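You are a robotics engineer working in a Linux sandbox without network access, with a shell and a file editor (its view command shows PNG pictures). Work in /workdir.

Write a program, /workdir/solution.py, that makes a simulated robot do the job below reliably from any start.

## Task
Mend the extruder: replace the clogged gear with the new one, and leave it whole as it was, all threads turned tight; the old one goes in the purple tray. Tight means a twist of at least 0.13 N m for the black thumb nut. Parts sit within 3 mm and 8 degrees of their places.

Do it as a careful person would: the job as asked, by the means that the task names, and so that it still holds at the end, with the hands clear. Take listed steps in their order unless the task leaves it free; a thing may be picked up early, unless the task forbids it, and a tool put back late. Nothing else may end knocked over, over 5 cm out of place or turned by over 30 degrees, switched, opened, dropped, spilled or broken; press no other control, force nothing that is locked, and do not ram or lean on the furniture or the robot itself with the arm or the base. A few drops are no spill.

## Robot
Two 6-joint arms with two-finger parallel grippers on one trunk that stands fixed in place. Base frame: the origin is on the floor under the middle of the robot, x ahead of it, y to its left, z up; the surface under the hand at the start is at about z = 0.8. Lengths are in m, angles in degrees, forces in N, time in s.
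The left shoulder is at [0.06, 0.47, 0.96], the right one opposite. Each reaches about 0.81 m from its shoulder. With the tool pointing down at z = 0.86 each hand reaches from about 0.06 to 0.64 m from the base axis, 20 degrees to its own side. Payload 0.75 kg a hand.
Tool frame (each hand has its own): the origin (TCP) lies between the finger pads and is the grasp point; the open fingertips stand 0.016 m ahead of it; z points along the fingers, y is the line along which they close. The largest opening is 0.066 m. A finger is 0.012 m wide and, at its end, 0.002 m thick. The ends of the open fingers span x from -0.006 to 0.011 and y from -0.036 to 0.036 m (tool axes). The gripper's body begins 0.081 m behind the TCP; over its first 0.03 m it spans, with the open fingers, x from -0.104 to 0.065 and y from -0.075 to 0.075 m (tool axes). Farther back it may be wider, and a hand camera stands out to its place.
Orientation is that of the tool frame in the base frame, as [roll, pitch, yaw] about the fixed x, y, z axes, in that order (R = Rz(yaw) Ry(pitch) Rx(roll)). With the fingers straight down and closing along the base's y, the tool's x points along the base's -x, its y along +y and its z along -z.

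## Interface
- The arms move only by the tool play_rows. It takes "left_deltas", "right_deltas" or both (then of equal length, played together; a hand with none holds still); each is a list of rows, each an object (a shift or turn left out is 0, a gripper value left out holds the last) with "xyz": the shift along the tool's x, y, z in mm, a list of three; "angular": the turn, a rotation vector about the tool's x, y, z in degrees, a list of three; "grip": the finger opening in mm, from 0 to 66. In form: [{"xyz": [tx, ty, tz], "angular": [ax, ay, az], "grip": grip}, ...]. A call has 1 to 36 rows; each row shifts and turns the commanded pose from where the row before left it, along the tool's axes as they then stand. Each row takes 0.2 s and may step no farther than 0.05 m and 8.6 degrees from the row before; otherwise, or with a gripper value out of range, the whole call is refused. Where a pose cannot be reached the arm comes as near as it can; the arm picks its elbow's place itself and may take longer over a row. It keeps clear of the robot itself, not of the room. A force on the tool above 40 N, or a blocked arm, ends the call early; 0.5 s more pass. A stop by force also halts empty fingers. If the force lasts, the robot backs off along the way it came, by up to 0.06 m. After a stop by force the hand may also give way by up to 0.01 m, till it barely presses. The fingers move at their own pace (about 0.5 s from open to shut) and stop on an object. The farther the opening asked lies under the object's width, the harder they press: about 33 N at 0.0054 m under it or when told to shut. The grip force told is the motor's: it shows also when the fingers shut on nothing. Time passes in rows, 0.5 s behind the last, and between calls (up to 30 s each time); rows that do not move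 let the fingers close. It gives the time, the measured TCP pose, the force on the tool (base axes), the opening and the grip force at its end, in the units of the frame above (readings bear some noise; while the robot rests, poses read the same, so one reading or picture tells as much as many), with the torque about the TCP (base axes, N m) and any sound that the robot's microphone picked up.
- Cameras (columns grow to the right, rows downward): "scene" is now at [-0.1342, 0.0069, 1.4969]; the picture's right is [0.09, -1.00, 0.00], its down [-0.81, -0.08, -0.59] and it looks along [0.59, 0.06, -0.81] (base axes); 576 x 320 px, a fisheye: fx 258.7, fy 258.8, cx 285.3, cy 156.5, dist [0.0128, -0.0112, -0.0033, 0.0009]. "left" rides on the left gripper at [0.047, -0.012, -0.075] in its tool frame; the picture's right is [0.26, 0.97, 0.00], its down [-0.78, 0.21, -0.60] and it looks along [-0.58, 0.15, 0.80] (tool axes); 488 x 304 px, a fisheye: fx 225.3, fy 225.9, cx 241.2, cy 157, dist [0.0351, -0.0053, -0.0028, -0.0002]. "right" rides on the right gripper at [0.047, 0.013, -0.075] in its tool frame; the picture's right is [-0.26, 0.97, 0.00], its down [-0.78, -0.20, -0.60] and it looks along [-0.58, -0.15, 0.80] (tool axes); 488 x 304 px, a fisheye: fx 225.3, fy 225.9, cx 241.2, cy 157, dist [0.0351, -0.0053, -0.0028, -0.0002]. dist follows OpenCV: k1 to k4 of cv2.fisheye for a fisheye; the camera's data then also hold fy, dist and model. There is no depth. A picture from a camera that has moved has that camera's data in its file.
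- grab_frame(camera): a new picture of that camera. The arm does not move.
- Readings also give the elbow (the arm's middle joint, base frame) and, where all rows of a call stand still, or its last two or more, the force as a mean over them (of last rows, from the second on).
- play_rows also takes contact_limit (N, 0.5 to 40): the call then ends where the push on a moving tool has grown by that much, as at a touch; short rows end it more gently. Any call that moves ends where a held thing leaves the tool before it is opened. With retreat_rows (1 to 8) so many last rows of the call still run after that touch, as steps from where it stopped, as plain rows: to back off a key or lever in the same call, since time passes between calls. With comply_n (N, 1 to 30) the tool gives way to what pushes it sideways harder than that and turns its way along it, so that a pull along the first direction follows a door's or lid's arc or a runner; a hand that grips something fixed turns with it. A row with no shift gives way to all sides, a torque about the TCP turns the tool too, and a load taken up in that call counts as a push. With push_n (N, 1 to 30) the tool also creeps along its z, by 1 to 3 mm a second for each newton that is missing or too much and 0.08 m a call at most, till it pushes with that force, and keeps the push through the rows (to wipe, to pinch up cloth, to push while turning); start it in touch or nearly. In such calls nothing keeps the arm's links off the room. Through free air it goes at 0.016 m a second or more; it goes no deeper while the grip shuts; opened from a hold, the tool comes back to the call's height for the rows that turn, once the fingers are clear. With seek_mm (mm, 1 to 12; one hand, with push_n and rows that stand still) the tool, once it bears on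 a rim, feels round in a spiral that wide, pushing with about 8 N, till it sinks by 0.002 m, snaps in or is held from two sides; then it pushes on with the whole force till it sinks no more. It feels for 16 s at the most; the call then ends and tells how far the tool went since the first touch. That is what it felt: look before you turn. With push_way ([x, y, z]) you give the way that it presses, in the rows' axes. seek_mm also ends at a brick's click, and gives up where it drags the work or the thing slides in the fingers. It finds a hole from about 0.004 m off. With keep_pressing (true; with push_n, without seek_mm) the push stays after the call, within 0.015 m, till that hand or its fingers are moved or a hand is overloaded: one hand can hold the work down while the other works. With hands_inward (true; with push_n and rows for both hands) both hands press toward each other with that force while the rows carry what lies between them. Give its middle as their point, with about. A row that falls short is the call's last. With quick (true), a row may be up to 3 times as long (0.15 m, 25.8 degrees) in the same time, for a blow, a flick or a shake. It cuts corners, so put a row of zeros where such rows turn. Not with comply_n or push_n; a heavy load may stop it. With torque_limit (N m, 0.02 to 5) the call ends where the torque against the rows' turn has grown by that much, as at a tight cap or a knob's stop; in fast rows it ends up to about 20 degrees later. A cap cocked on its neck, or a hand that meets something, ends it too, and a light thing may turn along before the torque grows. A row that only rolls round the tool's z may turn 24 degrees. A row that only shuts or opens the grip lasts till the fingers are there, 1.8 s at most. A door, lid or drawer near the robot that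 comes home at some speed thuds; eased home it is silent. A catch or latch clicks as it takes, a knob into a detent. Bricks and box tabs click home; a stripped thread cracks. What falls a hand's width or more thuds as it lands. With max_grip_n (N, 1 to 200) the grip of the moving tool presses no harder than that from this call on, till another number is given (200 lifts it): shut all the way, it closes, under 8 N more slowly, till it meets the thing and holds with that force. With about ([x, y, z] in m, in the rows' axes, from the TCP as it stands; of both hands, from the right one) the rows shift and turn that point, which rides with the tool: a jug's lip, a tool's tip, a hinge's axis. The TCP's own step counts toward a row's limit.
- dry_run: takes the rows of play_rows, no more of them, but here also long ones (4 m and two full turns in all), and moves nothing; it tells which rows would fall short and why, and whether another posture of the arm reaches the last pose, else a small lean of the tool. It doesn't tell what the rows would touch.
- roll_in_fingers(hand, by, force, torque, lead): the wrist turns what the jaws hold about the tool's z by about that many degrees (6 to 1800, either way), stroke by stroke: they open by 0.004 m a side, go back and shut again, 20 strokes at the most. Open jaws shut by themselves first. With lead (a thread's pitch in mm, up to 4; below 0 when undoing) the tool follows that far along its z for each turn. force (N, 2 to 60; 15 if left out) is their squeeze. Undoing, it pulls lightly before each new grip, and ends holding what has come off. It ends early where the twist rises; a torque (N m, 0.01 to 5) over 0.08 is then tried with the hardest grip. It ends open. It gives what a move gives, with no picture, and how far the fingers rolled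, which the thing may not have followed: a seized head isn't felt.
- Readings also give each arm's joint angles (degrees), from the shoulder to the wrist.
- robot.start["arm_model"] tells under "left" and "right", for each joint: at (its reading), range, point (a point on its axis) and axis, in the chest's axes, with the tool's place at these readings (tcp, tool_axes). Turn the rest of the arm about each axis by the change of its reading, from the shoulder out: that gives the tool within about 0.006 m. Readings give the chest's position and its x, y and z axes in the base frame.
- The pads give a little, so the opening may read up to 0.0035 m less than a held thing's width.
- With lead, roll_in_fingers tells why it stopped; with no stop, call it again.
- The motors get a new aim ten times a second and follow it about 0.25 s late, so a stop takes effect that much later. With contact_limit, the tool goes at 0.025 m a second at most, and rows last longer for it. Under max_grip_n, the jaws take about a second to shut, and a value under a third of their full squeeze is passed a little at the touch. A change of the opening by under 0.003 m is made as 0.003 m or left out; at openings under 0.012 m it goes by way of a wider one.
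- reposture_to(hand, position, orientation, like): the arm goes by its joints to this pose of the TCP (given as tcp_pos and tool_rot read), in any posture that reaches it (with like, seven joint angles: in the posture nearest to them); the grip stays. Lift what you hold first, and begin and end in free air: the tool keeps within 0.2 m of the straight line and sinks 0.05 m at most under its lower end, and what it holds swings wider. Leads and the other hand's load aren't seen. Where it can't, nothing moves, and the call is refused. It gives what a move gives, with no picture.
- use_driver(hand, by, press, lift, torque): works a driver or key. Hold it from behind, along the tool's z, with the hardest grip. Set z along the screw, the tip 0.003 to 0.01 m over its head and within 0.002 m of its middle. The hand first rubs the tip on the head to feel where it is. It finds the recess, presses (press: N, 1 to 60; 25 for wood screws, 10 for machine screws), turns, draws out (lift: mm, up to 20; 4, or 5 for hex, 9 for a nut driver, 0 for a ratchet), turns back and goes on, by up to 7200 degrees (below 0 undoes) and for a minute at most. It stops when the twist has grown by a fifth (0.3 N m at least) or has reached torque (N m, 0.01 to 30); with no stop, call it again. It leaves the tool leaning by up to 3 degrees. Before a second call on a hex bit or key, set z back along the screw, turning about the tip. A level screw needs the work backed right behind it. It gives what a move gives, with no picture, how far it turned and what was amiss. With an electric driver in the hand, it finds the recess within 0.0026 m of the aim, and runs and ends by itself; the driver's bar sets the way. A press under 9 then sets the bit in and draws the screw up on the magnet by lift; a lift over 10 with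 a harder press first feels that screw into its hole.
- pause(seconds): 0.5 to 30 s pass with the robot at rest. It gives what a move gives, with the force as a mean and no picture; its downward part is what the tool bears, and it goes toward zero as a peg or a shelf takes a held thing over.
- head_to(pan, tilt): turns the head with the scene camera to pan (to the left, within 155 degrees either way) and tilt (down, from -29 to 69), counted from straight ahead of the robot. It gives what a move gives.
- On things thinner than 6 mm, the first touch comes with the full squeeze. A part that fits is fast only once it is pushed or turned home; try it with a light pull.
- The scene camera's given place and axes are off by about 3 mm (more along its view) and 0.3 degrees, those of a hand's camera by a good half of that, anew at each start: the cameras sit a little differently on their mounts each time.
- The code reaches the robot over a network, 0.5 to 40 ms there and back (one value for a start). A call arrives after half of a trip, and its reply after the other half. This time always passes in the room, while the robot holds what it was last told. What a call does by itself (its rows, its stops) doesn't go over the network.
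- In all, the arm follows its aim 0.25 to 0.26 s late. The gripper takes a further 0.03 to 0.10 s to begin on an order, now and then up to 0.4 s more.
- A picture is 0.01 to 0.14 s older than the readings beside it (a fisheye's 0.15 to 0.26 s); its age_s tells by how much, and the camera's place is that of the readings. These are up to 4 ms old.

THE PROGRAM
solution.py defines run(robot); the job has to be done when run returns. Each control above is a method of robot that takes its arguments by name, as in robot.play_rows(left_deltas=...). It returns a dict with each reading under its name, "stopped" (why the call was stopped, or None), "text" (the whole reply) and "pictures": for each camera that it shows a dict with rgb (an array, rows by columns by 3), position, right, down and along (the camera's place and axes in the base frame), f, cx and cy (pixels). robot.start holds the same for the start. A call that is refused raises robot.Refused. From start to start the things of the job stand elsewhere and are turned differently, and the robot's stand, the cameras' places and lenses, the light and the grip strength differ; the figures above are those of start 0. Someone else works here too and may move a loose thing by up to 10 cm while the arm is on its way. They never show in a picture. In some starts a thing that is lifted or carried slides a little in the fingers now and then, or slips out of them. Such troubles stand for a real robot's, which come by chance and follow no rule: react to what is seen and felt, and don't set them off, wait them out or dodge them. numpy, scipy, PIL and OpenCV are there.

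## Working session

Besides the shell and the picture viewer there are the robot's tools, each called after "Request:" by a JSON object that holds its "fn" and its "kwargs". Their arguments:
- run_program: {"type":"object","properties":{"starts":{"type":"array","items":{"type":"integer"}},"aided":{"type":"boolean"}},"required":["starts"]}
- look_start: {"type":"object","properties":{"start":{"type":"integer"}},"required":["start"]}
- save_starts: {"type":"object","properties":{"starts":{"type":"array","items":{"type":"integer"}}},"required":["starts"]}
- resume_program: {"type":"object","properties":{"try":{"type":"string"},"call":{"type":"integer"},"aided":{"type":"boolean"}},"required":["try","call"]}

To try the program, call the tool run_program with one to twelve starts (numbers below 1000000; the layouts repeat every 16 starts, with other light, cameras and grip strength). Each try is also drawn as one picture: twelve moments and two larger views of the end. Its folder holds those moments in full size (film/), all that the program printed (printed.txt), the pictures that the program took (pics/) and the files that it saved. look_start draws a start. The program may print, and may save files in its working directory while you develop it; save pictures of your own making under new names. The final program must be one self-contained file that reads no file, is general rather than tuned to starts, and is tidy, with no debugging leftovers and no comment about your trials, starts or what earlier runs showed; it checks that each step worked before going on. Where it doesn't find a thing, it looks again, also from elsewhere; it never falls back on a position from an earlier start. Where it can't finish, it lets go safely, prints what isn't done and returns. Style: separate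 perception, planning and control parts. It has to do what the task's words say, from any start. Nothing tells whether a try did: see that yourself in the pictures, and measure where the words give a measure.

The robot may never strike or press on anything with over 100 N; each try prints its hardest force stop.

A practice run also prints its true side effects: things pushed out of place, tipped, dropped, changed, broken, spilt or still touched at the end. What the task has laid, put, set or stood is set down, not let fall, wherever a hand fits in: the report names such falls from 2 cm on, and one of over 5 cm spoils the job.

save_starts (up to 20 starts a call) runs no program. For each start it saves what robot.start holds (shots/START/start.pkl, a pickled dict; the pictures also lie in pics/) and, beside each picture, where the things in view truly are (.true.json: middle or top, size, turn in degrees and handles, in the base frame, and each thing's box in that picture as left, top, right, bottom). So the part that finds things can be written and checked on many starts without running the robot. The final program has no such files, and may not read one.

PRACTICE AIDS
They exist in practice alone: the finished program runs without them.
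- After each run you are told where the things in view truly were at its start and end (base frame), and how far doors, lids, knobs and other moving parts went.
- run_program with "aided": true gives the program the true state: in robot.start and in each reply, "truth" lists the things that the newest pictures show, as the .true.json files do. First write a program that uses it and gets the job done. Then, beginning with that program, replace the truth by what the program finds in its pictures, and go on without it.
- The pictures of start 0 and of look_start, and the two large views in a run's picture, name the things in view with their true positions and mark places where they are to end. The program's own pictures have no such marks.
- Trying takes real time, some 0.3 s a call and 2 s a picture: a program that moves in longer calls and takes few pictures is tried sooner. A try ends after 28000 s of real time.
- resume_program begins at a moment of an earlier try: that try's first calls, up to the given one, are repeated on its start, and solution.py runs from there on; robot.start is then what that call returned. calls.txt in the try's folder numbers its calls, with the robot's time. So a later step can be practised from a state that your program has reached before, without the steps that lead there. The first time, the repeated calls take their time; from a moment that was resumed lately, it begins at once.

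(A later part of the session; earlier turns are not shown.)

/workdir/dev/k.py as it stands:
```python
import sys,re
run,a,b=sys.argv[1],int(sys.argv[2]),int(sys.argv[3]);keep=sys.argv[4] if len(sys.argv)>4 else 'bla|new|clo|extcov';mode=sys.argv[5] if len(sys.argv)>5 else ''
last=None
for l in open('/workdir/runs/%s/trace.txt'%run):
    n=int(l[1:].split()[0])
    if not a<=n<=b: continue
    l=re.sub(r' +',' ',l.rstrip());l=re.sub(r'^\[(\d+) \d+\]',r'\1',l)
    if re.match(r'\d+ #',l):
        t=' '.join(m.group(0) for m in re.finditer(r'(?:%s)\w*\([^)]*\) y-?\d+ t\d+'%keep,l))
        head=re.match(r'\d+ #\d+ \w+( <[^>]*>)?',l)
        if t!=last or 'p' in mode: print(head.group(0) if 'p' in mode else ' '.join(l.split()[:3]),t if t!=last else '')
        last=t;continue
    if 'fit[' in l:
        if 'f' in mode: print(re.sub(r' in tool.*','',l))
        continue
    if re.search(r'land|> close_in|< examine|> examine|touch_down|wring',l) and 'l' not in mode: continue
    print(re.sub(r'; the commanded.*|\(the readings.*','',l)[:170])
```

```bash
cd /workdir; cat src/i_hand.py
```

```text
# ---------------------------------------------------------------- control: what a hand can do

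STROKE, SHORT_STROKE = 300., 55.
AIMED_TWIST, LEAST_TWIST = .24, .19           # N m, beyond the wrist's own friction
NUDGES = [(0, 0), (0, 0)] + [1.2 * heading(angle) for angle in (0, 180, 90, 270)]


class Hand:
    """One arm at work on the bench, guided by its camera."""

    def __init__(self, arm, bench):
        self.arm, self.bench, self.shoulder = arm, bench, arm.shoulder
        self.part = None                      # what it carries
        self.gripped = self.grasp = None      # that part's pose in the tool's frame, as taken and as last seen
        self.way_in = []                      # the joint angles on the way to the lever

    # moving

    def rise(self):
        arm = self.arm
        tool = self.carrying([arm.pose])[0] if self.part else raised(self.shoulder, arm.pose)
        if tool[2, 3] > arm.pose[2, 3] + 4:
            arm.move(tool, step=15, still=0)

    def carrying(self, tools):
        load = apply(self.grasp, self.part.corners)
        return low_way(self.shoulder, self.bench, tools, np.vstack([hand_points(self.arm.opening), load]))

    def travel(self, pose, still=3):
        """Goes to a pose: straight if it is near, else over all things, and with a load no higher than need be."""
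        arm, way = self.arm, []
        roll = arm.angles_for(pose)[5] - arm.angles[5]
        if norm((pose - arm.pose)[:2, 3]) > 35 or abs(roll) > 40:
            self.rise()
            if abs(roll) > 40:
                arm.roll(roll, still=0)
            way = [raised(self.shoulder, pose)]
            if self.part:
                way = self.carrying([arm.pose] + [arm.chain.forward(angles)[0] for angles in arm.path_through([pose], 20)])
        arm.move(*way, pose, step=25, still=still)

    def park(self):
        self.rise()
        side = np.sign(self.shoulder[1])
        self.travel(shift(310, 400 * side, 1080) @ hand(-16 * side), still=0)

    # looking

    def look(self):
        """A new picture; how the carried part sits in the fingers is measured in it."""
        picture, tool = self.arm.picture(), self.arm.pose
        if self.part:
            pose, share = track(picture, self.part.solids, tool @ self.gripped, (.6, .6, 2, .5, .5, 1),
                                self.bench.bodies(), radius=15)
            if share > LEAST_SHARE:
                self.grasp = inverse(tool) @ pose
                slide = (pose - tool @ self.gripped)[2, 3]
                if abs(slide) > 2.5:
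                    self.gripped = inverse(tool) @ shift(z=slide) @ tool @ self.gripped
            picture.riders.append((self.part.solids, tool @ self.grasp))
        return picture

    def calibrate(self, told, doubt):
        """Looks at the extruder from several postures and learns how far the joints' readings are off.

        Another camera has told where the extruder is, with this doubt; it may have been moved since.
        """
        extruder, pictures = self.bench.extruder, []
        for pose in views_of(self.shoulder, extruder.pose):
            self.travel(pose)
            pictures.append(self.arm.picture())
        outlines, seen = self.bench.outlines_of_extruder(pictures)
        if len(outlines) < len(pictures) - 2:
            raise Missing(extruder)
        if norm((seen - told)[:2, 3]) > 35:
            told, doubt = seen, 50
        told = standing(told[:2, 3], yaw_of(seen))
        extruder.pose = self.arm.calibrate_joints(outlines, told, (doubt, doubt, 20))

    def examine(self, part, spot):
        """Looks closely from three sides for a part near a spot; says whether it is there."""
        bench, pictures = self.bench, []
        if norm(spot - self.shoulder[:2]) > MOST_REACH or not bench.ground.on_table(spot):
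            return False
        self.arm.open(66)
        for tool in close_views(self.shoulder, bench, spot):
            self.travel(tool)
            pictures.append(self.look())
            if norm(spot - bench.extruder.pose[:2, 3]) < 100:
                bench.sees(pictures[-1], bench.extruder, ROUGH_DOUBT)
        return bench.examine(pictures, part, spot)

    def find(self, thing):
        """Looks for a thing round its last place, from several sides, and then all over the table."""
        bench, last = self.bench, self.bench.place_of(thing)
        if isinstance(thing, Part) and last is not None and self.examine(thing, last[:2, 3]):
            return
        middle = (bench.extruder.pose if last is None else last)[:2, 3]
        sweep = sorted(grid((260, 440), (-300, -150, 0, 150, 300, 450)).reshape(-1, 2), key=lambda spot: norm(spot - middle))
        for spot, roll in [(middle, roll) for roll in (0, 110, -110)] + [(spot, 0) for spot in sweep]:
            if norm(spot - self.shoulder[:2]) > MOST_REACH + 100:
                continue
            self.travel(overview(self.shoulder, spot, roll))
            picture = self.look()
            places = bench.places_for(picture, thing, spot)
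            if isinstance(thing, Part):
                if any(self.examine(thing, place[:2, 3]) for place in places):
                    return
            elif bench.sees_at(picture, thing, [last, *places]):
                return
        raise Missing(thing)

    # taking and setting down

    def close_in(self, part, grasp, backs, opening):
        """Brings the open fingers round a part, loose or on its pin, with a look at each distance. Gives the last picture."""
        arm, bench = self.arm, self.bench
        seen = part if part.level is None else bench.extruder

        def goal():
            return bench.place_of(part) @ inverse(grasp)

        arm.open(opening)
        for back in backs:
            self.travel(leaned(self.shoulder, goal() @ shift(z=-back)))
            bench.see(self.look(), seen, ROUGH_DOUBT)
        for _ in range(4):
            arm.land(goal())
            picture = self.look()
            bench.see(picture, seen)
            miss = abs((inverse(goal()) @ arm.pose)[:3, 3])
            if (miss < (1.1, 2, 1.5)).all():
                break
        if miss.max() > 6:
            arm.trim = np.zeros(3)
            raise Missing(seen)
        return picture

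    def pinch(self, part):
        if not self.arm.shuts_on(part.breadth(inverse(self.arm.pose) @ self.bench.place_of(part))):
            raise Missing(self.bench.extruder if part is self.bench.post else part)

    def grip(self, part):
        """Shuts the fingers on a part and counts it as carried."""
        grasp = inverse(self.arm.pose) @ self.bench.place_of(part)
        grasp[1, 3] = 0
        self.pinch(part)
        self.part, self.gripped, self.grasp = part, grasp, grasp
        part.pose, part.level = None, None
        if part.is_askew():
            part.rest = part.rest.lifted(-apply(part.rest.pose, part.corners)[:, 2].min())

    def let_go(self, opening):
        self.arm.press(0, still=0)
        self.arm.open(opening)
        self.part = None

    def pick_up(self, part, wish=0.):
        grasp, opening = best_grasp(self.shoulder, self.bench, part, wish)
        picture = self.close_in(part, grasp, (100, 35), opening)
        if part in self.bench.nuts and part.rest in part.rests[::2]:
            self.bench.tell_ends(picture, part)
        wedged = self.bench.extruder.gap(apply(part.pose, part.middle)) < part.radius
        self.grip(part)
        if wedged and not self.draw_off(None):
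            raise Missing(part)
        self.rise()

    def lean(self):
        """How far the hand leans when the carried part has its rest."""
        return angle_between((self.part.rest.pose @ inverse(self.grasp))[:3, 2], (0, 0, -1))

    def place_over_pin(self):
        """Where the carried part is, counted from the foot of its pin."""
        return (inverse(self.bench.extruder.pose @ shift(*self.part.pin)) @ self.arm.pose @ self.grasp)[:3, 3]

    def draw_off(self, level):
        """Draws the gripped part up, from this level if it is on its pin. Says whether it came free; if not, it is let go."""
        arm, part, low = self.arm, self.part, self.arm.pose
        lift = 22 if level is None else part.entry - level + 13
        free = self.place_over_pin()[2] + lift - 8
        arm.move(shift(z=lift) @ low, step=4, still=3)
        if self.bench.sees(self.look(), self.bench.extruder, (6, 6, 5, 1.5, 1.5, 5)) and self.place_over_pin()[2] > free:
            return True
        arm.move(low, step=4)
        self.let_go(part.opening)
        part.pose, part.level = low @ self.gripped if level is None else None, level
        return False

    def take_off(self, part):
        """Takes the cover or a gear off the extruder."""
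        self.close_in(part, part.grasp(side_on_pin(self.shoulder, self.bench, part)), (55,), part.opening)
        level = part.level
        self.grip(part)
        if not self.draw_off(level):
            raise Trouble('the %s does not come off' % part.name)

    def set_down(self, tool, doubt):
        """Sets the carried part down where the tool has this pose, and draws back."""
        arm, part = self.arm, self.part
        self.travel(leaned(self.shoulder, shift(z=doubt + 15) @ tool), still=0)
        arm.touch_down(tool, doubt)
        place = part.rested(arm.pose @ self.grasp)
        self.let_go(max(part.opening, arm.opening + 10))
        part.pose = place
        arm.move(arm.pose @ shift(z=-35), step=10, still=3)

    def put_at(self, spot, yaw=None):
        """Sets the carried part on the table, turned to this yaw or else with the wrist rolled as it is."""
        part = self.part
        if yaw is None:
            turned = bearing(spot - self.shoulder[:2]) - outward(self.shoulder, self.arm.pose)
            yaw = yaw_of(part.foot(self.arm.pose @ self.grasp)) + turned
        self.set_down(standing(spot, yaw) @ part.rest.pose @ inverse(self.grasp), 4)
        if part.is_askew() or not self.bench.sees(self.look(), part, ROUGH_DOUBT):
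            self.find(part)

    def put_aside(self, near):
        self.put_at(free_spot(self.shoulder, self.bench, near, self.part.radius))

    def stand_up(self, part):
        """Takes the carried part to a roomy place and tips it upright there, a quarter turn at a time."""
        lies = bool(part.rest.sides)
        place = turning_place(self.shoulder, self.bench, part.rest.pose @ inverse(self.grasp) if lies else None)
        spot, yaw = place[:2, 3], yaw_of(place)
        self.put_at(spot, yaw if lies else None)
        if not lies:
            part.pose = standing(part.foot()[:2, 3], yaw) @ part.rest.pose
        for _ in range(2):
            if part.rest in part.rests[1:] and abs(wrap(yaw_of(part.foot()) - yaw)) < 20:
                grasp = part.grasp(0, TIPPING_LEAN)
                self.close_in(part, grasp, (40,), part.breadth(grasp) + SLACK)
                self.grip(part)
                self.arm.move(shift(z=22) @ self.arm.pose, step=10, still=0)
                part.rest = part.rests[part.rests.index(part.rest) - 1]
                self.put_at(spot, yaw)
        self.find(part)

    def put_in_tray(self):
        bench, part = self.bench, self.part
        corners = apply(self.grasp, part.corners)

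        def over_floor(height):
            spot = spot_in_tray(self.shoulder, bench.tray.pose)
            tool = shift(*spot) @ hand(bearing(spot - self.shoulder))
            for _ in range(3):
                points = apply(tool, corners)
                tool = leaned(self.shoulder, shift(*spot + (0, 0, height) - (*points.mean(0)[:2], points[:, 2].min())) @ tool)
            return tool

        self.travel(over_floor(36))
        bench.see(self.look(), bench.tray, ROUGH_DOUBT)
        self.set_down(shift(z=-10) @ over_floor(10), 6)
        if not bench.sees(self.look(), part, ROUGH_DOUBT):
            self.find(part)
        if not bench.is_in_tray(part):
            raise Trouble('the %s is not in the tray' % part.name)

    # fitting

    def offer(self, part, side):
        """Brings the carried part just over its pin. Gives the tool's pose for a level, and the part's place."""
        arm, bench, extruder = self.arm, self.bench, self.bench.extruder
        yaw = 0 if part.period else side - yaw_of(inverse(self.grasp) @ hand(0))

        def at(level):
            return extruder.pose @ shift(*part.pin, level) @ spin(yaw) @ inverse(self.grasp)

        def place(doubt=CLOSE_DOUBT):
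            bench.see(self.look(), extruder, doubt)
            return self.place_over_pin()

        self.travel(at(STUD_TOP + 17))
        place(ROUGH_DOUBT)
        for _ in range(4):
            arm.land(at(part.entry + 4))
            if norm(place()[:2]) < 1.1:
                break
        return at, place

    def put_on(self, part):
        """Puts the carried cover or gear on its pin and pushes it home."""
        arm, bench = self.arm, self.bench
        at, place = self.offer(part, side_on_pin(self.shoulder, bench, part))
        for nudge in NUDGES:
            arm.land(shift(*nudge) @ at(part.entry - 5.5), rise=14.5, free=False)
            if place()[2] < part.entry - 3:
                break
            arm.move(shift(z=9) @ arm.pose, still=0)
        else:
            raise Trouble('the %s does not go on' % part.name)
        for beyond in (3, 6):
            arm.move(at(part.seat - beyond), step=4, still=3)
            if place()[2] < part.seat + 2.5:
                self.let_go(part.opening)
                part.level = part.seat
                arm.move(arm.pose @ shift(z=-30), step=10, still=3)
                picture = self.look()
                bench.see(picture, bench.extruder)
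                if not bench.is_seated(picture, part):
                    part.pose, part.level = bench.place_of(part), None
                    raise Missing(part)
                return
        raise Trouble('the %s does not go home' % part.name)

    # the nuts

    def side_for(self, roll):
        """The tool's yaw against the extruder when the wrist has this roll."""
        pose = self.bench.extruder.pose
        return outward(self.shoulder, pose) + roll - yaw_of(pose)

    def start_nut(self, nut):
        """Sets the carried nut on its stud and gives it a first turn."""
        arm = self.arm
        at, _ = self.offer(nut, self.side_for(STROKE / 2))
        arm.land(at(nut.entry - 2), rise=11, free=False)
        arm.press(7)
        arm.roll(-SHORT_STROKE, still=3)
        if self.finds_extruder(nut, self.bench.extruder.rested(), -SHORT_STROKE, 8):
            if norm(self.place_over_pin()[:2]) < 2.5 and abs(self.place_over_pin()[2] - nut.entry) < 4.5:
                self.let_go(nut.opening)
                nut.level = nut.entry - PITCH * SHORT_STROKE / 360
                return
        if self.draw_off(nut.entry):
            raise Trouble('the %s missed its stud' % nut.name)

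    def come_to_nut(self, nut, grasp):
        """Brings the open hand over a nut on its stud, or rolls it there if it is round the nut already."""
        arm, bench = self.arm, self.bench
        goal = bench.place_of(nut) @ inverse(grasp)
        arm.open(nut.opening)
        if norm((goal - arm.pose)[:3, 3]) < 6:
            arm.roll(arm.angles_for(goal)[5] - arm.angles[5], still=3)
        else:
            self.travel(leaned(self.shoulder, goal @ shift(z=-32)))
        bench.see(self.look(), bench.extruder, ROUGH_DOUBT)

    def finds_extruder(self, nut, expected, least, most):
        """Looks where the extruder has got to, which may have turned about the nut by an angle in this range."""
        turns = np.linspace(least, most, int((most - least) / 8) + 2)
        self.bench.extruder.pose = expected
        return self.bench.sees(self.look(), self.bench.extruder, guesses=[about(expected, nut.pin, angle) for angle in turns])

    def follow_extruder(self, nut, expected, least, most):
        if not self.finds_extruder(nut, expected, least, most):
            raise Missing(self.bench.extruder)

    def stroke(self, nut, angle, force):
        """Turns a nut once, and the open hand back. Gives how far the extruder turned along with the nut."""
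        arm, extruder = self.arm, self.bench.extruder
        before = extruder.rested()
        arm.land(self.bench.place_of(nut) @ inverse(nut.grasp(self.side_for(-np.sign(angle) * STROKE / 2))), rise=6, still=0)
        self.pinch(nut)
        strayed = before[:2, 3] - extruder.station
        arm.press(force, aside=-unit(strayed) * min(.3 * norm(strayed), 4))
        arm.roll(angle, still=0)
        self.let_go(nut.opening)
        arm.roll(-angle, still=3)
        level, nut.level = nut.level, np.clip(nut.level + PITCH * angle / 360, nut.seat, nut.entry)
        self.follow_extruder(nut, before, min(angle, -8), max(angle, 8))
        along = angle / 2 + wrap(yaw_of(extruder.pose) - yaw_of(before) - angle / 2)
        nut.level = np.clip(level + PITCH * (angle - along) / 360, nut.seat, nut.entry)
        return along

    def unscrew(self, nut):
        """Unscrews a nut and ends holding it."""
        self.come_to_nut(nut, nut.grasp(self.side_for(-STROKE / 2)))
        for force in (14, 20, 26):
            if nut.level > nut.seat + .2 or self.stroke(nut, SHORT_STROKE, force) < SHORT_STROKE / 3:
                break
        else:
            raise Trouble('the %s does not come loose' % nut.name)
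        for _ in range(20):
            if nut.level < nut.entry:
                self.stroke(nut, STROKE, 7)
                continue
            self.close_in(nut, nut.grasp(self.side_for(-STROKE / 2)), (), nut.opening)
            self.pinch(nut)
            self.arm.press(4)
            self.arm.roll(STROKE / 2)
            self.arm.press(0, still=3)
            self.follow_extruder(nut, self.bench.extruder.rested(), -8, STROKE / 2)
            self.grip(nut)
            if self.draw_off(nut.entry):
                return
            self.come_to_nut(nut, nut.grasp(self.side_for(-STROKE / 2)))
        raise Trouble('the %s does not come off' % nut.name)

    def screw_down(self, nut):
        """Turns a nut that is on its stud until it has had its turns and takes the extruder along."""
        self.come_to_nut(nut, nut.grasp(self.side_for(STROKE / 2)))
        for _ in range(24):
            left = (nut.level - nut.seat) / PITCH * 360
            angle = np.clip(left - 80, SHORT_STROKE, STROKE)
            if -self.stroke(nut, -angle, 9) > (14 if left < 140 else .5 * angle):
                nut.level = nut.seat
                return
        raise Trouble('the %s does not screw down' % nut.name)

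    def drag(self, part, way=np.zeros(2), angle=0.):
        """Slides the extruder on the table by a part of it, or turns it about a nut that is screwed down."""
        arm, bench, extruder = self.arm, self.bench, self.bench.extruder
        if norm(way) < 10 and abs(angle) < 7:
            return
        side = side_on_pin(self.shoulder, bench, part) if part.sides else self.side_for(-np.clip(angle, -240, 240) / 2)
        place = bench.place_of(part)
        spot = place[:2, 3] + way
        lean = least_lean(self.shoulder, part, [place, shift(*way + 6 * unit(way)) @ place], side)
        if lean is None:
            raise Trouble('the extruder is out of reach')
        self.close_in(part, part.grasp(side, lean), (32,), part.opening)
        self.pinch(part)
        arm.press(0)
        for _ in range(5):
            before, resting = arm.pose, extruder.rested()
            roll = np.clip(.9 * angle, -MOST_ROLL - arm.angles[5], MOST_ROLL - arm.angles[5]) * bool(angle)
            moved = shift(*way + min(norm(way) / 2, 3) * unit(way)) @ about(resting, part.pin, roll)
            arm.move(moved @ inverse(resting) @ before, step=6, still=3)
            self.follow_extruder(part, extruder.rested(arm.pose @ inverse(before) @ resting), min(-roll, 0) - 40, max(-roll, 0) + 40)
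            way = spot - bench.place_of(part)[:2, 3]
            if abs(angle) >= 7:
                angle -= roll / 2 + wrap(yaw_of(extruder.pose) - yaw_of(resting) - roll / 2)
            if norm(way) < 7 and (abs(angle) < 7 or abs(arm.angles[5]) > MOST_ROLL - 10):
                break
        self.let_go(part.opening)
        if norm(way) > 15:
            raise Trouble('the extruder does not follow the hand')
        self.drag(part, angle=angle * (abs(angle) > 12))

    def hold_lever(self):
        """Comes in from the side and grips the extruder's lever."""
        arm, extruder = self.arm, self.bench.extruder
        above, beside = poses_before_lever(self.shoulder, extruder.pose)
        arm.open(34)
        self.travel(above, still=0)
        self.way_in = arm.unbend(beside)
        trim = np.zeros(3)
        for index in range(len(LEVER_WAY)):
            goal = lever_poses(extruder.rested())[index]
            path = arm.path_through([shift(*trim) @ goal], 7)
            arm.follow(path, still=3)
            self.way_in += path
            trim = np.clip(trim + .7 * (goal - arm.pose)[:3, 3], -6, 6)
            pose, share = track(arm.picture(), extruder.shape(flank=True), extruder.rested(), (4, 4, 4, 1, 1, 2))
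            if share < LEAST_SHARE:
                raise Trouble('the lever is not in view')
            extruder.pose = pose
        if not arm.shuts_on(6):
            raise Trouble('the fingers missed the lever')
        arm.press(0)

    def leave_lever(self):
        self.let_go(34)
        self.arm.follow(self.way_in[::-1], still=0)
        self.way_in = []

    def tighten(self, nut):
        """Turns a nut tight while the extruder is held, with the camera's side of the hand towards the holder."""
        arm = self.arm
        roll = np.clip(roll_for(self.shoulder, self.bench.extruder.pose @ hand(90)) + 40, 80 - MOST_ROLL, MOST_ROLL - 5)
        grasp = shift(.8) @ nut.grasp(self.side_for(roll))
        for _ in range(6):
            self.close_in(nut, grasp, (28,), nut.opening)
            friction, twists, best = np.median([arm.wring() for _ in range(3)]), [0.], 0.
            self.pinch(nut)
            arm.press(5)
            while best < AIMED_TWIST and len(twists) <= 12:
                twists.append(arm.wring() - friction)
                best = max(best, np.mean(twists[-2:]))
            self.let_go(nut.opening)
            if best > LEAST_TWIST:
                print('The %s took %.2f N m.' % (nut.name, best))
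                return
        raise Trouble('the %s does not get tight' % nut.name)
```

```bash
cd /workdir; cat src/h_arm.py; python3 dev/k.py 042_start85 370 388 'bla' flp
```

```text
# ---------------------------------------------------------------- control: the arms

LEAST_ELBOW = 20.
OFFSET_DOUBT = np.array([1, 1.2, 1.5, 3, 2.5, 6])                                   # how far a joint's reading may be off
GAINS = np.array([55, 265, 227, 15, 37, 10.4])                                      # N m for each radian of lag
LAG = np.array([[-.28, -1.1, -.35, -.2, -.4, -.35], [.28, .2, .55, .2, 0, .35]])    # going down, going up


class Chain:
    """The kinematics of one arm; its last joint counts against the tool's z."""

    def __init__(self, start, side):
        model = start['arm_model'][side]
        self.joints = [i for i, axis in enumerate(model['axis']) if np.any(axis)]
        chest = frame(nearest_rotation(start['chest axes']).T, 1000 * np.array(start['chest position']))
        self.sense = np.r_[np.ones(5), -np.sign(np.dot(model['axis'][-1], model['tool_axes'][2]))]
        self.home = self.sense * np.array(model['at'], float)[self.joints]
        self.limits = np.sort(self.sense * np.array(model['range'], float)[self.joints].T, 0)
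        self.axes = self.sense[:, None] * unit(np.array(model['axis'], float)[self.joints]) @ chest[:3, :3].T
        self.points = apply(chest, 1000 * np.array(model['point'])[self.joints])
        self.tool = chest @ frame(nearest_rotation(model['tool_axes']).T, 1000 * np.array(model['tcp']))
        self.shoulder = self.points[1]

    def forward(self, angles):
        """The tool's pose and how it changes with each joint."""
        pose, axes, points = np.eye(4), [], []
        for axis, point, angle in zip(self.axes, self.points, angles - self.home):
            axes.append(pose[:3, :3] @ axis)
            points.append(apply(pose, point))
            rotation = turn(axis * angle)
            pose = pose @ frame(rotation, point - rotation @ point)
        pose = pose @ self.tool
        return pose, np.hstack([np.radians(np.cross(axes, pose[:3, 3] - points)), axes]).T

    def solve(self, pose, angles):
        """The joint angles for a pose, next to the given ones; None where there are none."""
        for _ in range(60):
            now, slopes = self.forward(angles)
            miss = difference(pose, now)
            if abs(miss).max() < 1e-3:
                return angles
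            step = np.linalg.solve(slopes.T @ slopes + 1e-4 * np.eye(6), slopes.T @ miss)
            angles = angles + step / max(1, abs(step).max() / 20)
        return None

    def solve_rolled(self, pose, angles, roll):
        """The same for the pose's place and z axis, with the last joint at the given angle."""
        now = self.forward(angles)[0]
        found = self.solve(frame(swing(now[:3, 2], pose[:3, 2]) @ now[:3, :3], pose[:3, 3]), angles)
        return None if found is None else np.r_[found[:5], roll]

    def allows(self, angles):
        return angles[2] > LEAST_ELBOW and bool(((angles > self.limits[0] + 2) & (angles < self.limits[1] - 2)).all())


class Arm:
    """One arm, steered by its joints so that the lag which friction leaves in each can be made up for."""

    def __init__(self, robot, side):
        self.robot, self.side = robot, side
        self.chain = Chain(robot.start, side)
        self.shoulder = self.chain.shoulder
        self.offsets = np.zeros(6)            # from the joints' readings to their true angles
        self.trim = np.zeros(3)               # what is added to a goal to end on it
        self.load = 0.                        # the width of what the fingers hold
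        self.take(robot.start)
        self.aim = self.pose                  # the commanded pose, as the readings count
        self.mount = inverse(self.pose) @ camera_pose(robot.start['pictures'][side])

    @property
    def angles(self):
        return self.readings + self.offsets

    @property
    def pose(self):
        return self.chain.forward(self.angles)[0]

    def take(self, reading):
        """Keeps a reading, with the joint angles made finer by the tool's pose."""
        side = self.side
        told = frame(Rotation.from_euler('xyz', reading[side + '_tool_rot'], degrees=True).as_matrix(),
                     1000 * np.array(reading[side + '_tcp_pos']))
        angles = self.chain.sense * np.array(reading[side + '_joint angles'], float)[self.chain.joints]
        pose, slopes = self.chain.forward(angles)
        self.readings = angles + np.linalg.solve(slopes.T @ slopes + np.eye(6), slopes.T @ difference(told, pose))
        self.opening = 1000 * reading[side + '_width']
        self.twist = reading[side + '_ft_torque'][2]

    def has_lost_load(self):
        return self.opening < self.load - 5

    def play(self, rows):
        for first in range(0, len(rows), 36):
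            reply = self.robot.play_rows(**{self.side + '_deltas': rows[first:first + 36]})
            self.take(reply)
            if reply['stopped'] or 'commanded pose is now the measured' in reply['text']:
                self.aim = self.chain.forward(self.readings)[0]
                if not self.has_lost_load():
                    raise Blocked(self.side, reply['stopped'], self.pose[:2, 3])
            elif 'out of reach' in reply['text']:
                self.aim_anew(reply[self.side + '_joint angles'])
                raise Blocked(self.side, 'a row fell short', self.pose[:2, 3])
            if self.has_lost_load():
                raise Trouble('the %s hand lost what it held' % self.side)

    def aim_anew(self, posture):
        """Commands the pose just over the present one, for it is not known how far the last rows got."""
        self.aim = shift(z=5) @ self.chain.forward(self.readings)[0]
        self.take(self.robot.reposture_to(hand=self.side, position=(self.aim[:3, 3] / 1000).tolist(), like=list(posture),
                                          orientation=Rotation.from_matrix(self.aim[:3, :3]).as_euler('xyz', True).tolist()))

    def steer(self, path, still=2):
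        """Aims the joints at one set of angles after the other."""
        rows = []
        for angles in path:
            goal = self.chain.forward(angles - self.offsets)[0]
            step = difference(inverse(self.aim) @ goal, np.eye(4))
            count = int(max(norm(step[:3]) / 48, norm(step[3:]) / 8.4)) + 1
            for i in range(count):
                rows.append({'xyz': (turn(-step[3:] * i / count) @ step[:3] / count).tolist(),
                             'angular': (step[3:] / count).tolist()})
            self.aim = goal
        self.play(rows + [{}] * still)

    def follow(self, path, still=2):
        """Takes the joints along a path, each led by its lag; if the arm is stopped, it goes a little way back."""
        last, lag, led = self.angles, LAG.mean(0), []
        passed = np.array([last, *path])
        for angles in path:
            lag = np.where(angles > last + .03, LAG[1], np.where(angles < last - .03, LAG[0], lag))
            last = np.where(abs(angles - last) > .03, angles, last)
            led.append(angles + lag)
        try:
            self.steer(led, still)
        except Blocked:
            self.steer(passed[norm(passed - self.angles).argmin()::-1][:3] + LAG.mean(0))
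            raise

    def angles_for(self, pose):
        angles = self.chain.solve_rolled(pose, self.angles, 0.)
        if angles is not None:
            angles[5] = wrap(-yaw_of(inverse(self.chain.forward(angles)[0]) @ pose))
        if angles is None or not self.chain.allows(angles - self.offsets):
            raise Trouble('a place is out of the %s arm\'s reach' % self.side)
        return angles

    def path_through(self, poses, step):
        """Joint angles along straight lines through the poses, with the last joint turning evenly."""
        begin, angles, path = self.pose, self.angles, []
        for pose in poses:
            roll = self.angles_for(pose)[5]
            way, lean = pose[:3, 3] - begin[:3, 3], turn_vector(swing(begin[:3, 2], pose[:3, 2]))
            count = int(max(norm(way) / step, norm(lean) / 6, abs(roll - angles[5]) / 6)) + 1
            for share, last in zip(np.arange(1, count + 1) / count, np.linspace(angles[5], roll, count + 1)[1:]):
                between = frame(turn(lean * share) @ begin[:3, :3], begin[:3, 3] + way * share)
                angles = self.chain.solve_rolled(between, angles, last)
                if angles is None:
                    raise Trouble('a way is out of the %s arm\'s reach' % self.side)
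                path.append(angles)
            begin = pose
        return path

    def move(self, *poses, step=25., still=2):
        self.follow(self.path_through(poses, step), still)

    def unbend(self, pose):
        """Goes by the joints to a pose in the arm's plane that bends the wrist the other way. Gives the path."""
        ends = [self.angles, self.chain.solve(pose, np.r_[self.angles[:3], 0, -30, 0])]
        if ends[1] is None or not self.chain.allows(ends[1]):
            raise Trouble('the lever is out of the %s arm\'s reach' % self.side)
        path = np.linspace(*ends, 18)
        path[:, 3] = self.offsets[3]
        self.follow(path, still=0)
        return list(path)

    def land(self, pose, rise=9., free=True, still=3):
        """Comes down on a pose, each joint always from the same side, and learns what it still misses by."""
        goal = shift(*self.trim) @ pose
        aside = 2.5 * heading(outward(self.shoulder, pose) + 90)
        self.move(shift(*aside, rise) @ goal, still=0)
        self.move(shift(z=.65 * rise) @ goal, goal, step=3.5, still=still)
        miss = np.clip(pose[:3, 3] - self.pose[:3, 3], -4, 4) * [1, 1, free]
        self.trim = np.clip(self.trim + .6 * miss, -6, 6)

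    def touch_down(self, pose, doubt):
        """Lowers the tool through a pose until something holds it up."""
        self.move(shift(z=doubt) @ pose, step=8)
        lag = self.pose[2, 3] - pose[2, 3] - doubt
        for z in np.arange(doubt - 3, -doubt - 10, -3):
            self.move(shift(z=z) @ pose, still=1)
            if self.pose[2, 3] - pose[2, 3] - z > lag + 2.5:
                return
        raise Trouble('nothing was there to set the part on')

    def roll(self, angle, still=2, step=23.9):
        """Turns the last joint alone; with the tool down, positive is anticlockwise from above."""
        count = int(abs(angle) / step) + 1
        self.aim = self.aim @ spin(-angle)
        self.play([{'angular': [0, 0, -angle / count]}] * count + [{}] * still)

    def wring(self):
        """Turns a little clockwise, slowly, and gives the twist before it eases off."""
        self.roll(-5, still=0, step=1.1)
        return self.twist

    def press(self, force, aside=(0, 0), still=1):
        """Bears down with about this force from where the arm stands, aiming so far aside."""
        slopes = self.chain.forward(self.angles)[1]
        load = slopes[2] * -force * 180 / np.pi / 1000
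        beside = np.linalg.solve(slopes, [*self.trim + (*aside, 0), 0, 0, 0])
        self.steer([self.angles + LAG.mean(0) + np.degrees(load / GAINS) + beside], still)

    def open(self, opening):
        self.load = 0.
        if abs(opening - self.opening) > 3:
            self.play([{'grip': opening}])

    def shuts_on(self, width):
        """Shuts the fingers; says whether they hold something of this width."""
        self.play([{'grip': 0}])
        self.load = width if abs(self.opening - width) < 3.5 else 0.
        return self.load > 0

    def picture(self):
        """A new picture, with the joint angles at which it was taken."""
        data = self.robot.grab_frame(camera=self.side)['pictures'][self.side]
        picture = Picture(data, self.pose @ self.mount, [(finger_solids(self.opening), self.pose)])
        picture.readings = self.readings
        return picture

    def calibrate_camera(self):
        """Finds how the camera sits on its mount, from where the fingers show."""
        picture = self.picture()
        picture.riders = []
        pose, share = fit([picture], finger_solids(self.opening, -30), self.pose, (2.5, 2.5, 2.5, .01, .01, .01),
                          radii=(10, 6, 4, 2, 2))
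        if share > .4:
            self.mount = shift(*-(inverse(self.pose) @ pose)[:3, 3]) @ self.mount

    def calibrate_joints(self, outlines, pose, doubt):
        """Finds the joints' offsets from outlines of one thing, which stands at about this pose. Gives its pose."""
        def placed(values):
            return shift(*values[6:8]) @ pose @ spin(values[8])

        def misses(values):
            cameras = [self.chain.forward(outline.picture.readings + values[:6])[0] @ self.mount for outline in outlines]
            return [outline.misses(outline.picture.pose @ inverse(camera) @ placed(values))[outline.clear > .5]
                    for outline, camera in zip(outlines, cameras)]

        def terms(values):
            return np.concatenate([*(miss * 8 / np.sqrt(len(miss)) for miss in misses(values)),
                                   values / np.r_[OFFSET_DOUBT, doubt]])

        values = least_squares(terms, np.r_[self.offsets, 0, 0, 0], loss='soft_l1').x
        if max(np.median(abs(miss)) for miss in misses(values)) > 2.5:
            raise Trouble('the views of the extruder do not agree')
        self.offsets = values[:6]
        return placed(values)


371 land <402.5 59.7 901.4 y-80.8 t0.3,-0.0> miss [-1.3 -0.6 -2. ] trim [-0.9 2. -1. ]
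372 #78 place <401.2 59.1 899.4 y99.2 t-0.3,0.3> blanut(334,191,6) y60 t0 blanut(392,63,87) y52 t0
372 fit[4] 1.00 n52 <401.4 58.1 879.4 y-87.3 t-0.0,0.1> moved [-0.1 0.1 0.2]
372 fit[18] 0.85 n147 <385.5 73.8 799.9 y-85.6 t0.0,-0.3> moved [-0.6 0.6 -0.1]
374 land <402.1 60.1 901.3 y-80.7 t0.2,0.1> miss [-0.3 -1. 0.3] trim [-0.7 2.6 -1.2]
375 #79 place <401.8 59.0 901.5 y99.4 t-0.3,0.4> blanut(334,191,6) y60 t0 blanut(393,63,89) y53 t0
375 fit[4] 0.99 n51 <402.0 58.0 881.5 y-87.2 t-0.1,0.1> moved [-0.1 0.1 0.2]
375 fit[18] 0.86 n150 <385.9 73.6 799.9 y-85.4 t-0.1,-0.3> moved [ 0.4 -0.2 -0.1]
375 < offer = ( )
377 land <402.3 59.9 895.3 y-80.6 t0.3,0.0> miss [2.6 0.4 2. ] trim [-2.3 2.3 -1.2]
380 #80 finds_extruder <404.3 59.5 897.4 y44.7 t-0.9,0.9> blanut(334,191,6) y60 t0 blanut(395,64,85) y-2 t1
380 fit[4] 0.98 n53 <403.9 58.6 877.5 y-141.8 t-0.9,0.5> moved [-0. 0.1 0.2]
380 fit[18] 0.87 n145 <385.1 74.0 799.5 y-85.5 t0.1,-0.4> moved [-0.9 0.4 -0.5]
382 > screw_down first nut
384 #81 come_to_nut <404.5 59.0 895.5 y99.5 t-1.0,1.2> blanut(334,191,6) y60 t0 blanut(405,59,76) y118 t107
384 fit[22] 0.39 n247 <385.2 73.5 800.7 y-84.7 t-0.0,0.2> moved [ 0.1 -0.5 0.7]
384 !!! RECOVER the extruder is not where it was
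386 > find extruder
```

```bash
cd /workdir; cat dev/h.py; cat dev/k.py; ls runs | tail -40
```

```text
# ---- dev harness
import pickle,os,time,sys,traceback
np.set_printoptions(suppress=True,linewidth=200,precision=1)
LOG=[];DEV=dict(calls=0,truth={},now={},last=None,depth=0);RESUME=None;STOP_AFTER=None
class Spy:
    def __init__(s,r):
        s._r=r;s.start=r.start;s.Refused=r.Refused;s._see(r.start)
        if 'arm_model' not in s.start or len(s.start.get('pictures') or {})<3:
            base=pickle.load(open('/workdir/shots/0/start.pkl','rb'));s.start=dict(s.start);s.start['pictures']=dict(s.start.get('pictures') or {})
            s.start.setdefault('arm_model',base['arm_model'])
            for h in ('left','right'):
                T=lambda q:frame(Rotation.from_euler('xyz',q[h+'_tool_rot'],degrees=True).as_matrix(),1000*np.array(q[h+'_tcp_pos']))
                c=T(s.start)@inverse(T(base))@camera_pose(base['pictures'][h])
                s.start['pictures'].setdefault(h,dict(position=c[:3,3]/1000,right=c[:3,0],down=c[:3,1],along=c[:3,2]))
    def _see(s,a):
        k={}
        for t in a.get('truth') or []:
            if 'centre' in t: k.setdefault(t['name'],[]).append(t)
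        DEV['truth'].update(k)
        if k: DEV['now']=k
        if 'clock' in a: DEV['last']=a
    def __getattr__(s,n):
        f=getattr(s._r,n)
        def g(**kw):
            a=f(**kw);DEV['calls']+=1;s._see(a)
            if n=='grab_frame' and kw['camera']=='scene': pickle.dump((a['pictures']['scene'],a.get('truth')),open('scene%d.pkl'%DEV['calls'],'wb'))
            ex=[l for l in a.get('text','').split('\n') if 'sound' in l.lower() or 'heard' in l.lower()]
            ex+=[l for l in a.get('text','').split('\n') if 'out of reach' in l or 'short' in l]
            if a.get('stopped') or ex: note('!!',a.get('stopped'),ex,a['text'][:300].replace('\n','|'))
            return a
        return g
def brief(*names):
    out=[]
    for n,ts in DEV['now'].items():
        if any(k in n for k in names or ('gear','nut','extruder')):
            for t in ts: out.append('%s%s y%d t%d'%(n.split()[0][:3]+n.split()[-1][:3],tuple(int(round(v*1000)) for v in np.array(t['centre'])-[0,0,.8]),t['yaw'],t['tilt']))
    return ' '.join(out).replace(', ',',')
def ri(t): return t.rests.index(t.rest) if hasattr(t,'rests') and t.rest in t.rests else int(bool(t.rest.looks or t.rest.pose[2,2]<.7))
def note(*a):
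    with open('trace.txt','a') as f: print('[%d %.0f]'%(DEV['calls'],DEV['last']['clock']),' '*DEV['depth'],*a,file=f)
def short(v):
    if hasattr(v,'name'): return v.name
    if isinstance(v,np.ndarray) and v.shape==(4,4): return '<%.1f %.1f %.1f y%.1f t%.1f,%.1f>'%(*v[:3,3],yaw_of(v),*(57.3*v[:2,2]))
    if isinstance(v,(float,np.floating)): return '%.2f'%v
    if isinstance(v,(tuple,list)): return '('+' '.join(short(x) for x in v[:3])+')'
    if isinstance(v,(Picture,Outline)) or callable(v): return ''
    return str(v)
def traced(cls,name,before=False,extra=None):
    f=getattr(cls,name)
    def g(s,*a,**k):
        if before: note('>',name,*map(short,a));DEV['depth']+=1
        try: r=f(s,*a,**k)
        finally: DEV['depth']-=before
        if not before or r is not None or extra: note('<' if before else '',name,*([] if before else map(short,a)),'' if r is None else '= '+short(r),extra(s,*a) if extra else '')
        return r
    setattr(cls,name,g)
_picture=Arm.picture
def _pic(s):
    p=_picture(s);p.n=len(LOG);p.tool=s.pose
    LOG.append(dict(tag=sys._getframe(2).f_code.co_name,side=s.side,rgb=p.rgb.astype(np.uint8),f=p.focus,c=p.centre,lens=p.lens,pose=p.pose,tool=p.tool,readings=s.readings,mount=s.mount,opening=s.opening,truth=DEV['now'],call=DEV['calls'],fits=[],poses=[]))
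    note('#%d'%p.n,LOG[-1]['tag'],short(p.tool@hand(0)),'j6 %.0f op %.1f'%(s.angles[5],s.opening),'F',np.array(DEV['last'][s.side+'_contact_force']),brief());return p
Arm.picture=_pic
_track=track
def track(picture,solids,pose,doubt,others=(),guesses=None,radius=30):
    T,sh=_track(picture,solids,pose,doubt,others,guesses,radius)
    if hasattr(picture,'n') and sys._getframe(1).f_code.co_name!='fitted':
        o=Outline(picture,solids,T,others);LOG[picture.n]['fits'].append(o.pixels);LOG[picture.n]['poses'].append((len(solids),pose,T,sh))
        note('   fit[%d] %.2f n%d'%(len(solids),sh,len(o)),short(T),'moved',(T-pose)[:3,3],'in tool',(inverse(picture.tool)@T)[:3,3],'tilt',(inverse(picture.tool)@T)[:2,2]*57.3)
    return T,sh
for n in 'calibrate find examine close_in pick_up draw_off take_off set_down put_at stand_up put_in_tray offer put_on start_nut unscrew screw_down drag hold_lever leave_lever tighten'.split(): traced(Hand,n,True)
traced(Hand,'stroke',extra=lambda s,nut,*a:'level %.2f'%nut.level)
traced(Bench,'places_for');traced(Bench,'tell_ends',extra=lambda s,p,n:n.rests.index(n.rest));traced(Bench,'examine',extra=lambda s,p,q,*a:'rest %d askew %d level %s %s'%(ri(q),q.is_askew(),q.level,short(s.place_of(q)) if s.place_of(q) is not None else ''));traced(Arm,'shuts_on',extra=lambda s,*a:'%.1f'%s.opening);traced(Arm,'calibrate_camera',extra=lambda s:s.mount[:3,3]);traced(Arm,'calibrate_joints',extra=lambda s,*a:s.offsets);traced(Bench,'is_seated')
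traced(Arm,'land',extra=lambda s,p,*a:'miss %s trim %s'%((s.pose-p)[:3,3],s.trim));traced(Arm,'touch_down',extra=lambda s,p,*a:'at %s'%((s.pose-p)[:3,3]))
traced(Arm,'wring',extra=lambda s:'j6 %.1f op %.1f'%(s.angles[5],s.opening))
_attitude=attitude
def attitude(pictures,part,middle,known):
    T,sh=_attitude(pictures,part,middle,known);note('   attitude %.2f'%sh,short(T),'mid',apply(T,part.middle),'from',middle)
    for p in pictures: LOG[p.n]['fits'].append(Outline(p,part.solids,T,known).pixels)
    return T,sh
_crowded=is_crowded
def is_crowded(shoulder,bench,part):
    r=_crowded(shoulder,bench,part);g,o=best_grasp(shoulder,bench,part);note('crowded',r,'gap %.1f opening %.0f'%(bench.extruder.gap(swept_points(part.pose@inverse(g),o,part.breadth(g))).min(),o));return r
_examine=Bench.examine
def _ex(s,pictures,part,spot):
    LOG[pictures[0].n]['exam']=dict(part=part.name,spot=spot,state={t.name:(t.pose,t.level,ri(t)) for t in (s.extruder,s.tray,*s.extruder.parts)},ground=vars(s.ground) if 'g' not in DEV else None);DEV['g']=1
    return _examine(s,pictures,part,spot)
Bench.examine=_ex
def objects(job):
    b=job.bench;o=dict(job=job,bench=b,ex=b.extruder,tray=b.tray,left=job.worker.arm,right=job.helper.arm,w=job.worker,h=job.helper)
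    o.update({p.name:p for p in b.extruder.parts})
    if b.ground: o['ground']=b.ground
    return o
KEEP='rest calibrated home pose level aim trim mount offsets load grasp gripped way_in station corner edge clutter bulk shunned'.split()
def keep(job,index):
    d={n:{k:ri(o) if k=='rest' else v for k,v in vars(o).items() if k in KEEP and not(k=='pose' and isinstance(o,Arm))} for n,o in objects(job).items()}
    pickle.dump(dict(call=DEV['calls'],index=index,state=d),open('ck%d.pkl'%index,'wb'))
def restore(job,path):
    d=pickle.load(open('/workdir/runs/'+path,'rb'));DEV['calls']=d['call'];job.bench.ground=Ground.__new__(Ground)
    for n,o in objects(job).items():
        vars(o).update(d['state'][n])
        if 'rest' in d['state'][n]: o.rest=getattr(o,'rests',[Rest()])[0 if o.rest=='upright' else o.rest]
    g=job.bench.ground
    if not hasattr(g,'bulk'): g.bulk=g.edge*0+np.maximum(600-g.corner[0]-5*np.arange(len(g.edge)),0)[:,None]+500*(np.arange(len(g.edge))*5+g.corner[1]<300);g.shunned=[]
    return d['index']
_attempt=Job.attempt
def _att(s,step,*a):
    note('=== STEP',DEV['index'],step.__name__,*map(short,a));_attempt(s,step,*a);DEV['index']+=1;keep(s,DEV['index']);note('=== done; next ck%d at call %d'%(DEV['index'],DEV['calls']))
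Job.attempt=_att
_recover=Job.recover
def _rec(s,t): note('!!! RECOVER',t);print('[%d] step %d'%(DEV['calls'],DEV['index']));_recover(s,t)
Job.recover=_rec
def run(robot):
    try:
        job=Job(Spy(robot));DEV['index']=first=restore(job,RESUME) if RESUME else 0
        steps=job.steps()[first:STOP_AFTER];job.steps=lambda:list(steps);job.run();print('t=%.0f pics %d'%(DEV['last']['clock'],len(LOG)))
    finally: pickle.dump(LOG,open('log.pkl','wb'))
import sys,re
run,a,b=sys.argv[1],int(sys.argv[2]),int(sys.argv[3]);keep=sys.argv[4] if len(sys.argv)>4 else 'bla|new|clo|extcov';mode=sys.argv[5] if len(sys.argv)>5 else ''
last=None
for l in open('/workdir/runs/%s/trace.txt'%run):
    n=int(l[1:].split()[0])
    if not a<=n<=b: continue
    l=re.sub(r' +',' ',l.rstrip());l=re.sub(r'^\[(\d+) \d+\]',r'\1',l)
    if re.match(r'\d+ #',l):
        t=' '.join(m.group(0) for m in re.finditer(r'(?:%s)\w*\([^)]*\) y-?\d+ t\d+'%keep,l))
        head=re.match(r'\d+ #\d+ \w+( <[^>]*>)?',l)
        if t!=last or 'p' in mode: print(head.group(0) if 'p' in mode else ' '.join(l.split()[:3]),t if t!=last else '')
        last=t;continue
    if 'fit[' in l:
        if 'f' in mode: print(re.sub(r' in tool.*','',l))
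        continue
    if re.search(r'land|> close_in|< examine|> examine|touch_down|wring',l) and 'l' not in mode: continue
    print(re.sub(r'; the commanded.*|\(the readings.*','',l)[:170])
035_start49
035_start50
035_start51
035_start52
035_start53
035_start54
035_start55
036_start56
036_start57
036_start58
036_start59
036_start60
036_start61
036_start62
036_start66
037_start59
038_start59
039_start59
040_start64
040_start65
040_start67
040_start68
040_start69
040_start70
040_start71
040_start74
041_start72
041_start75
041_start76
041_start78
042_start80
042_start81
042_start82
042_start83
042_start84
042_start85
042_start86
042_start87
042_start91
042_start95
```

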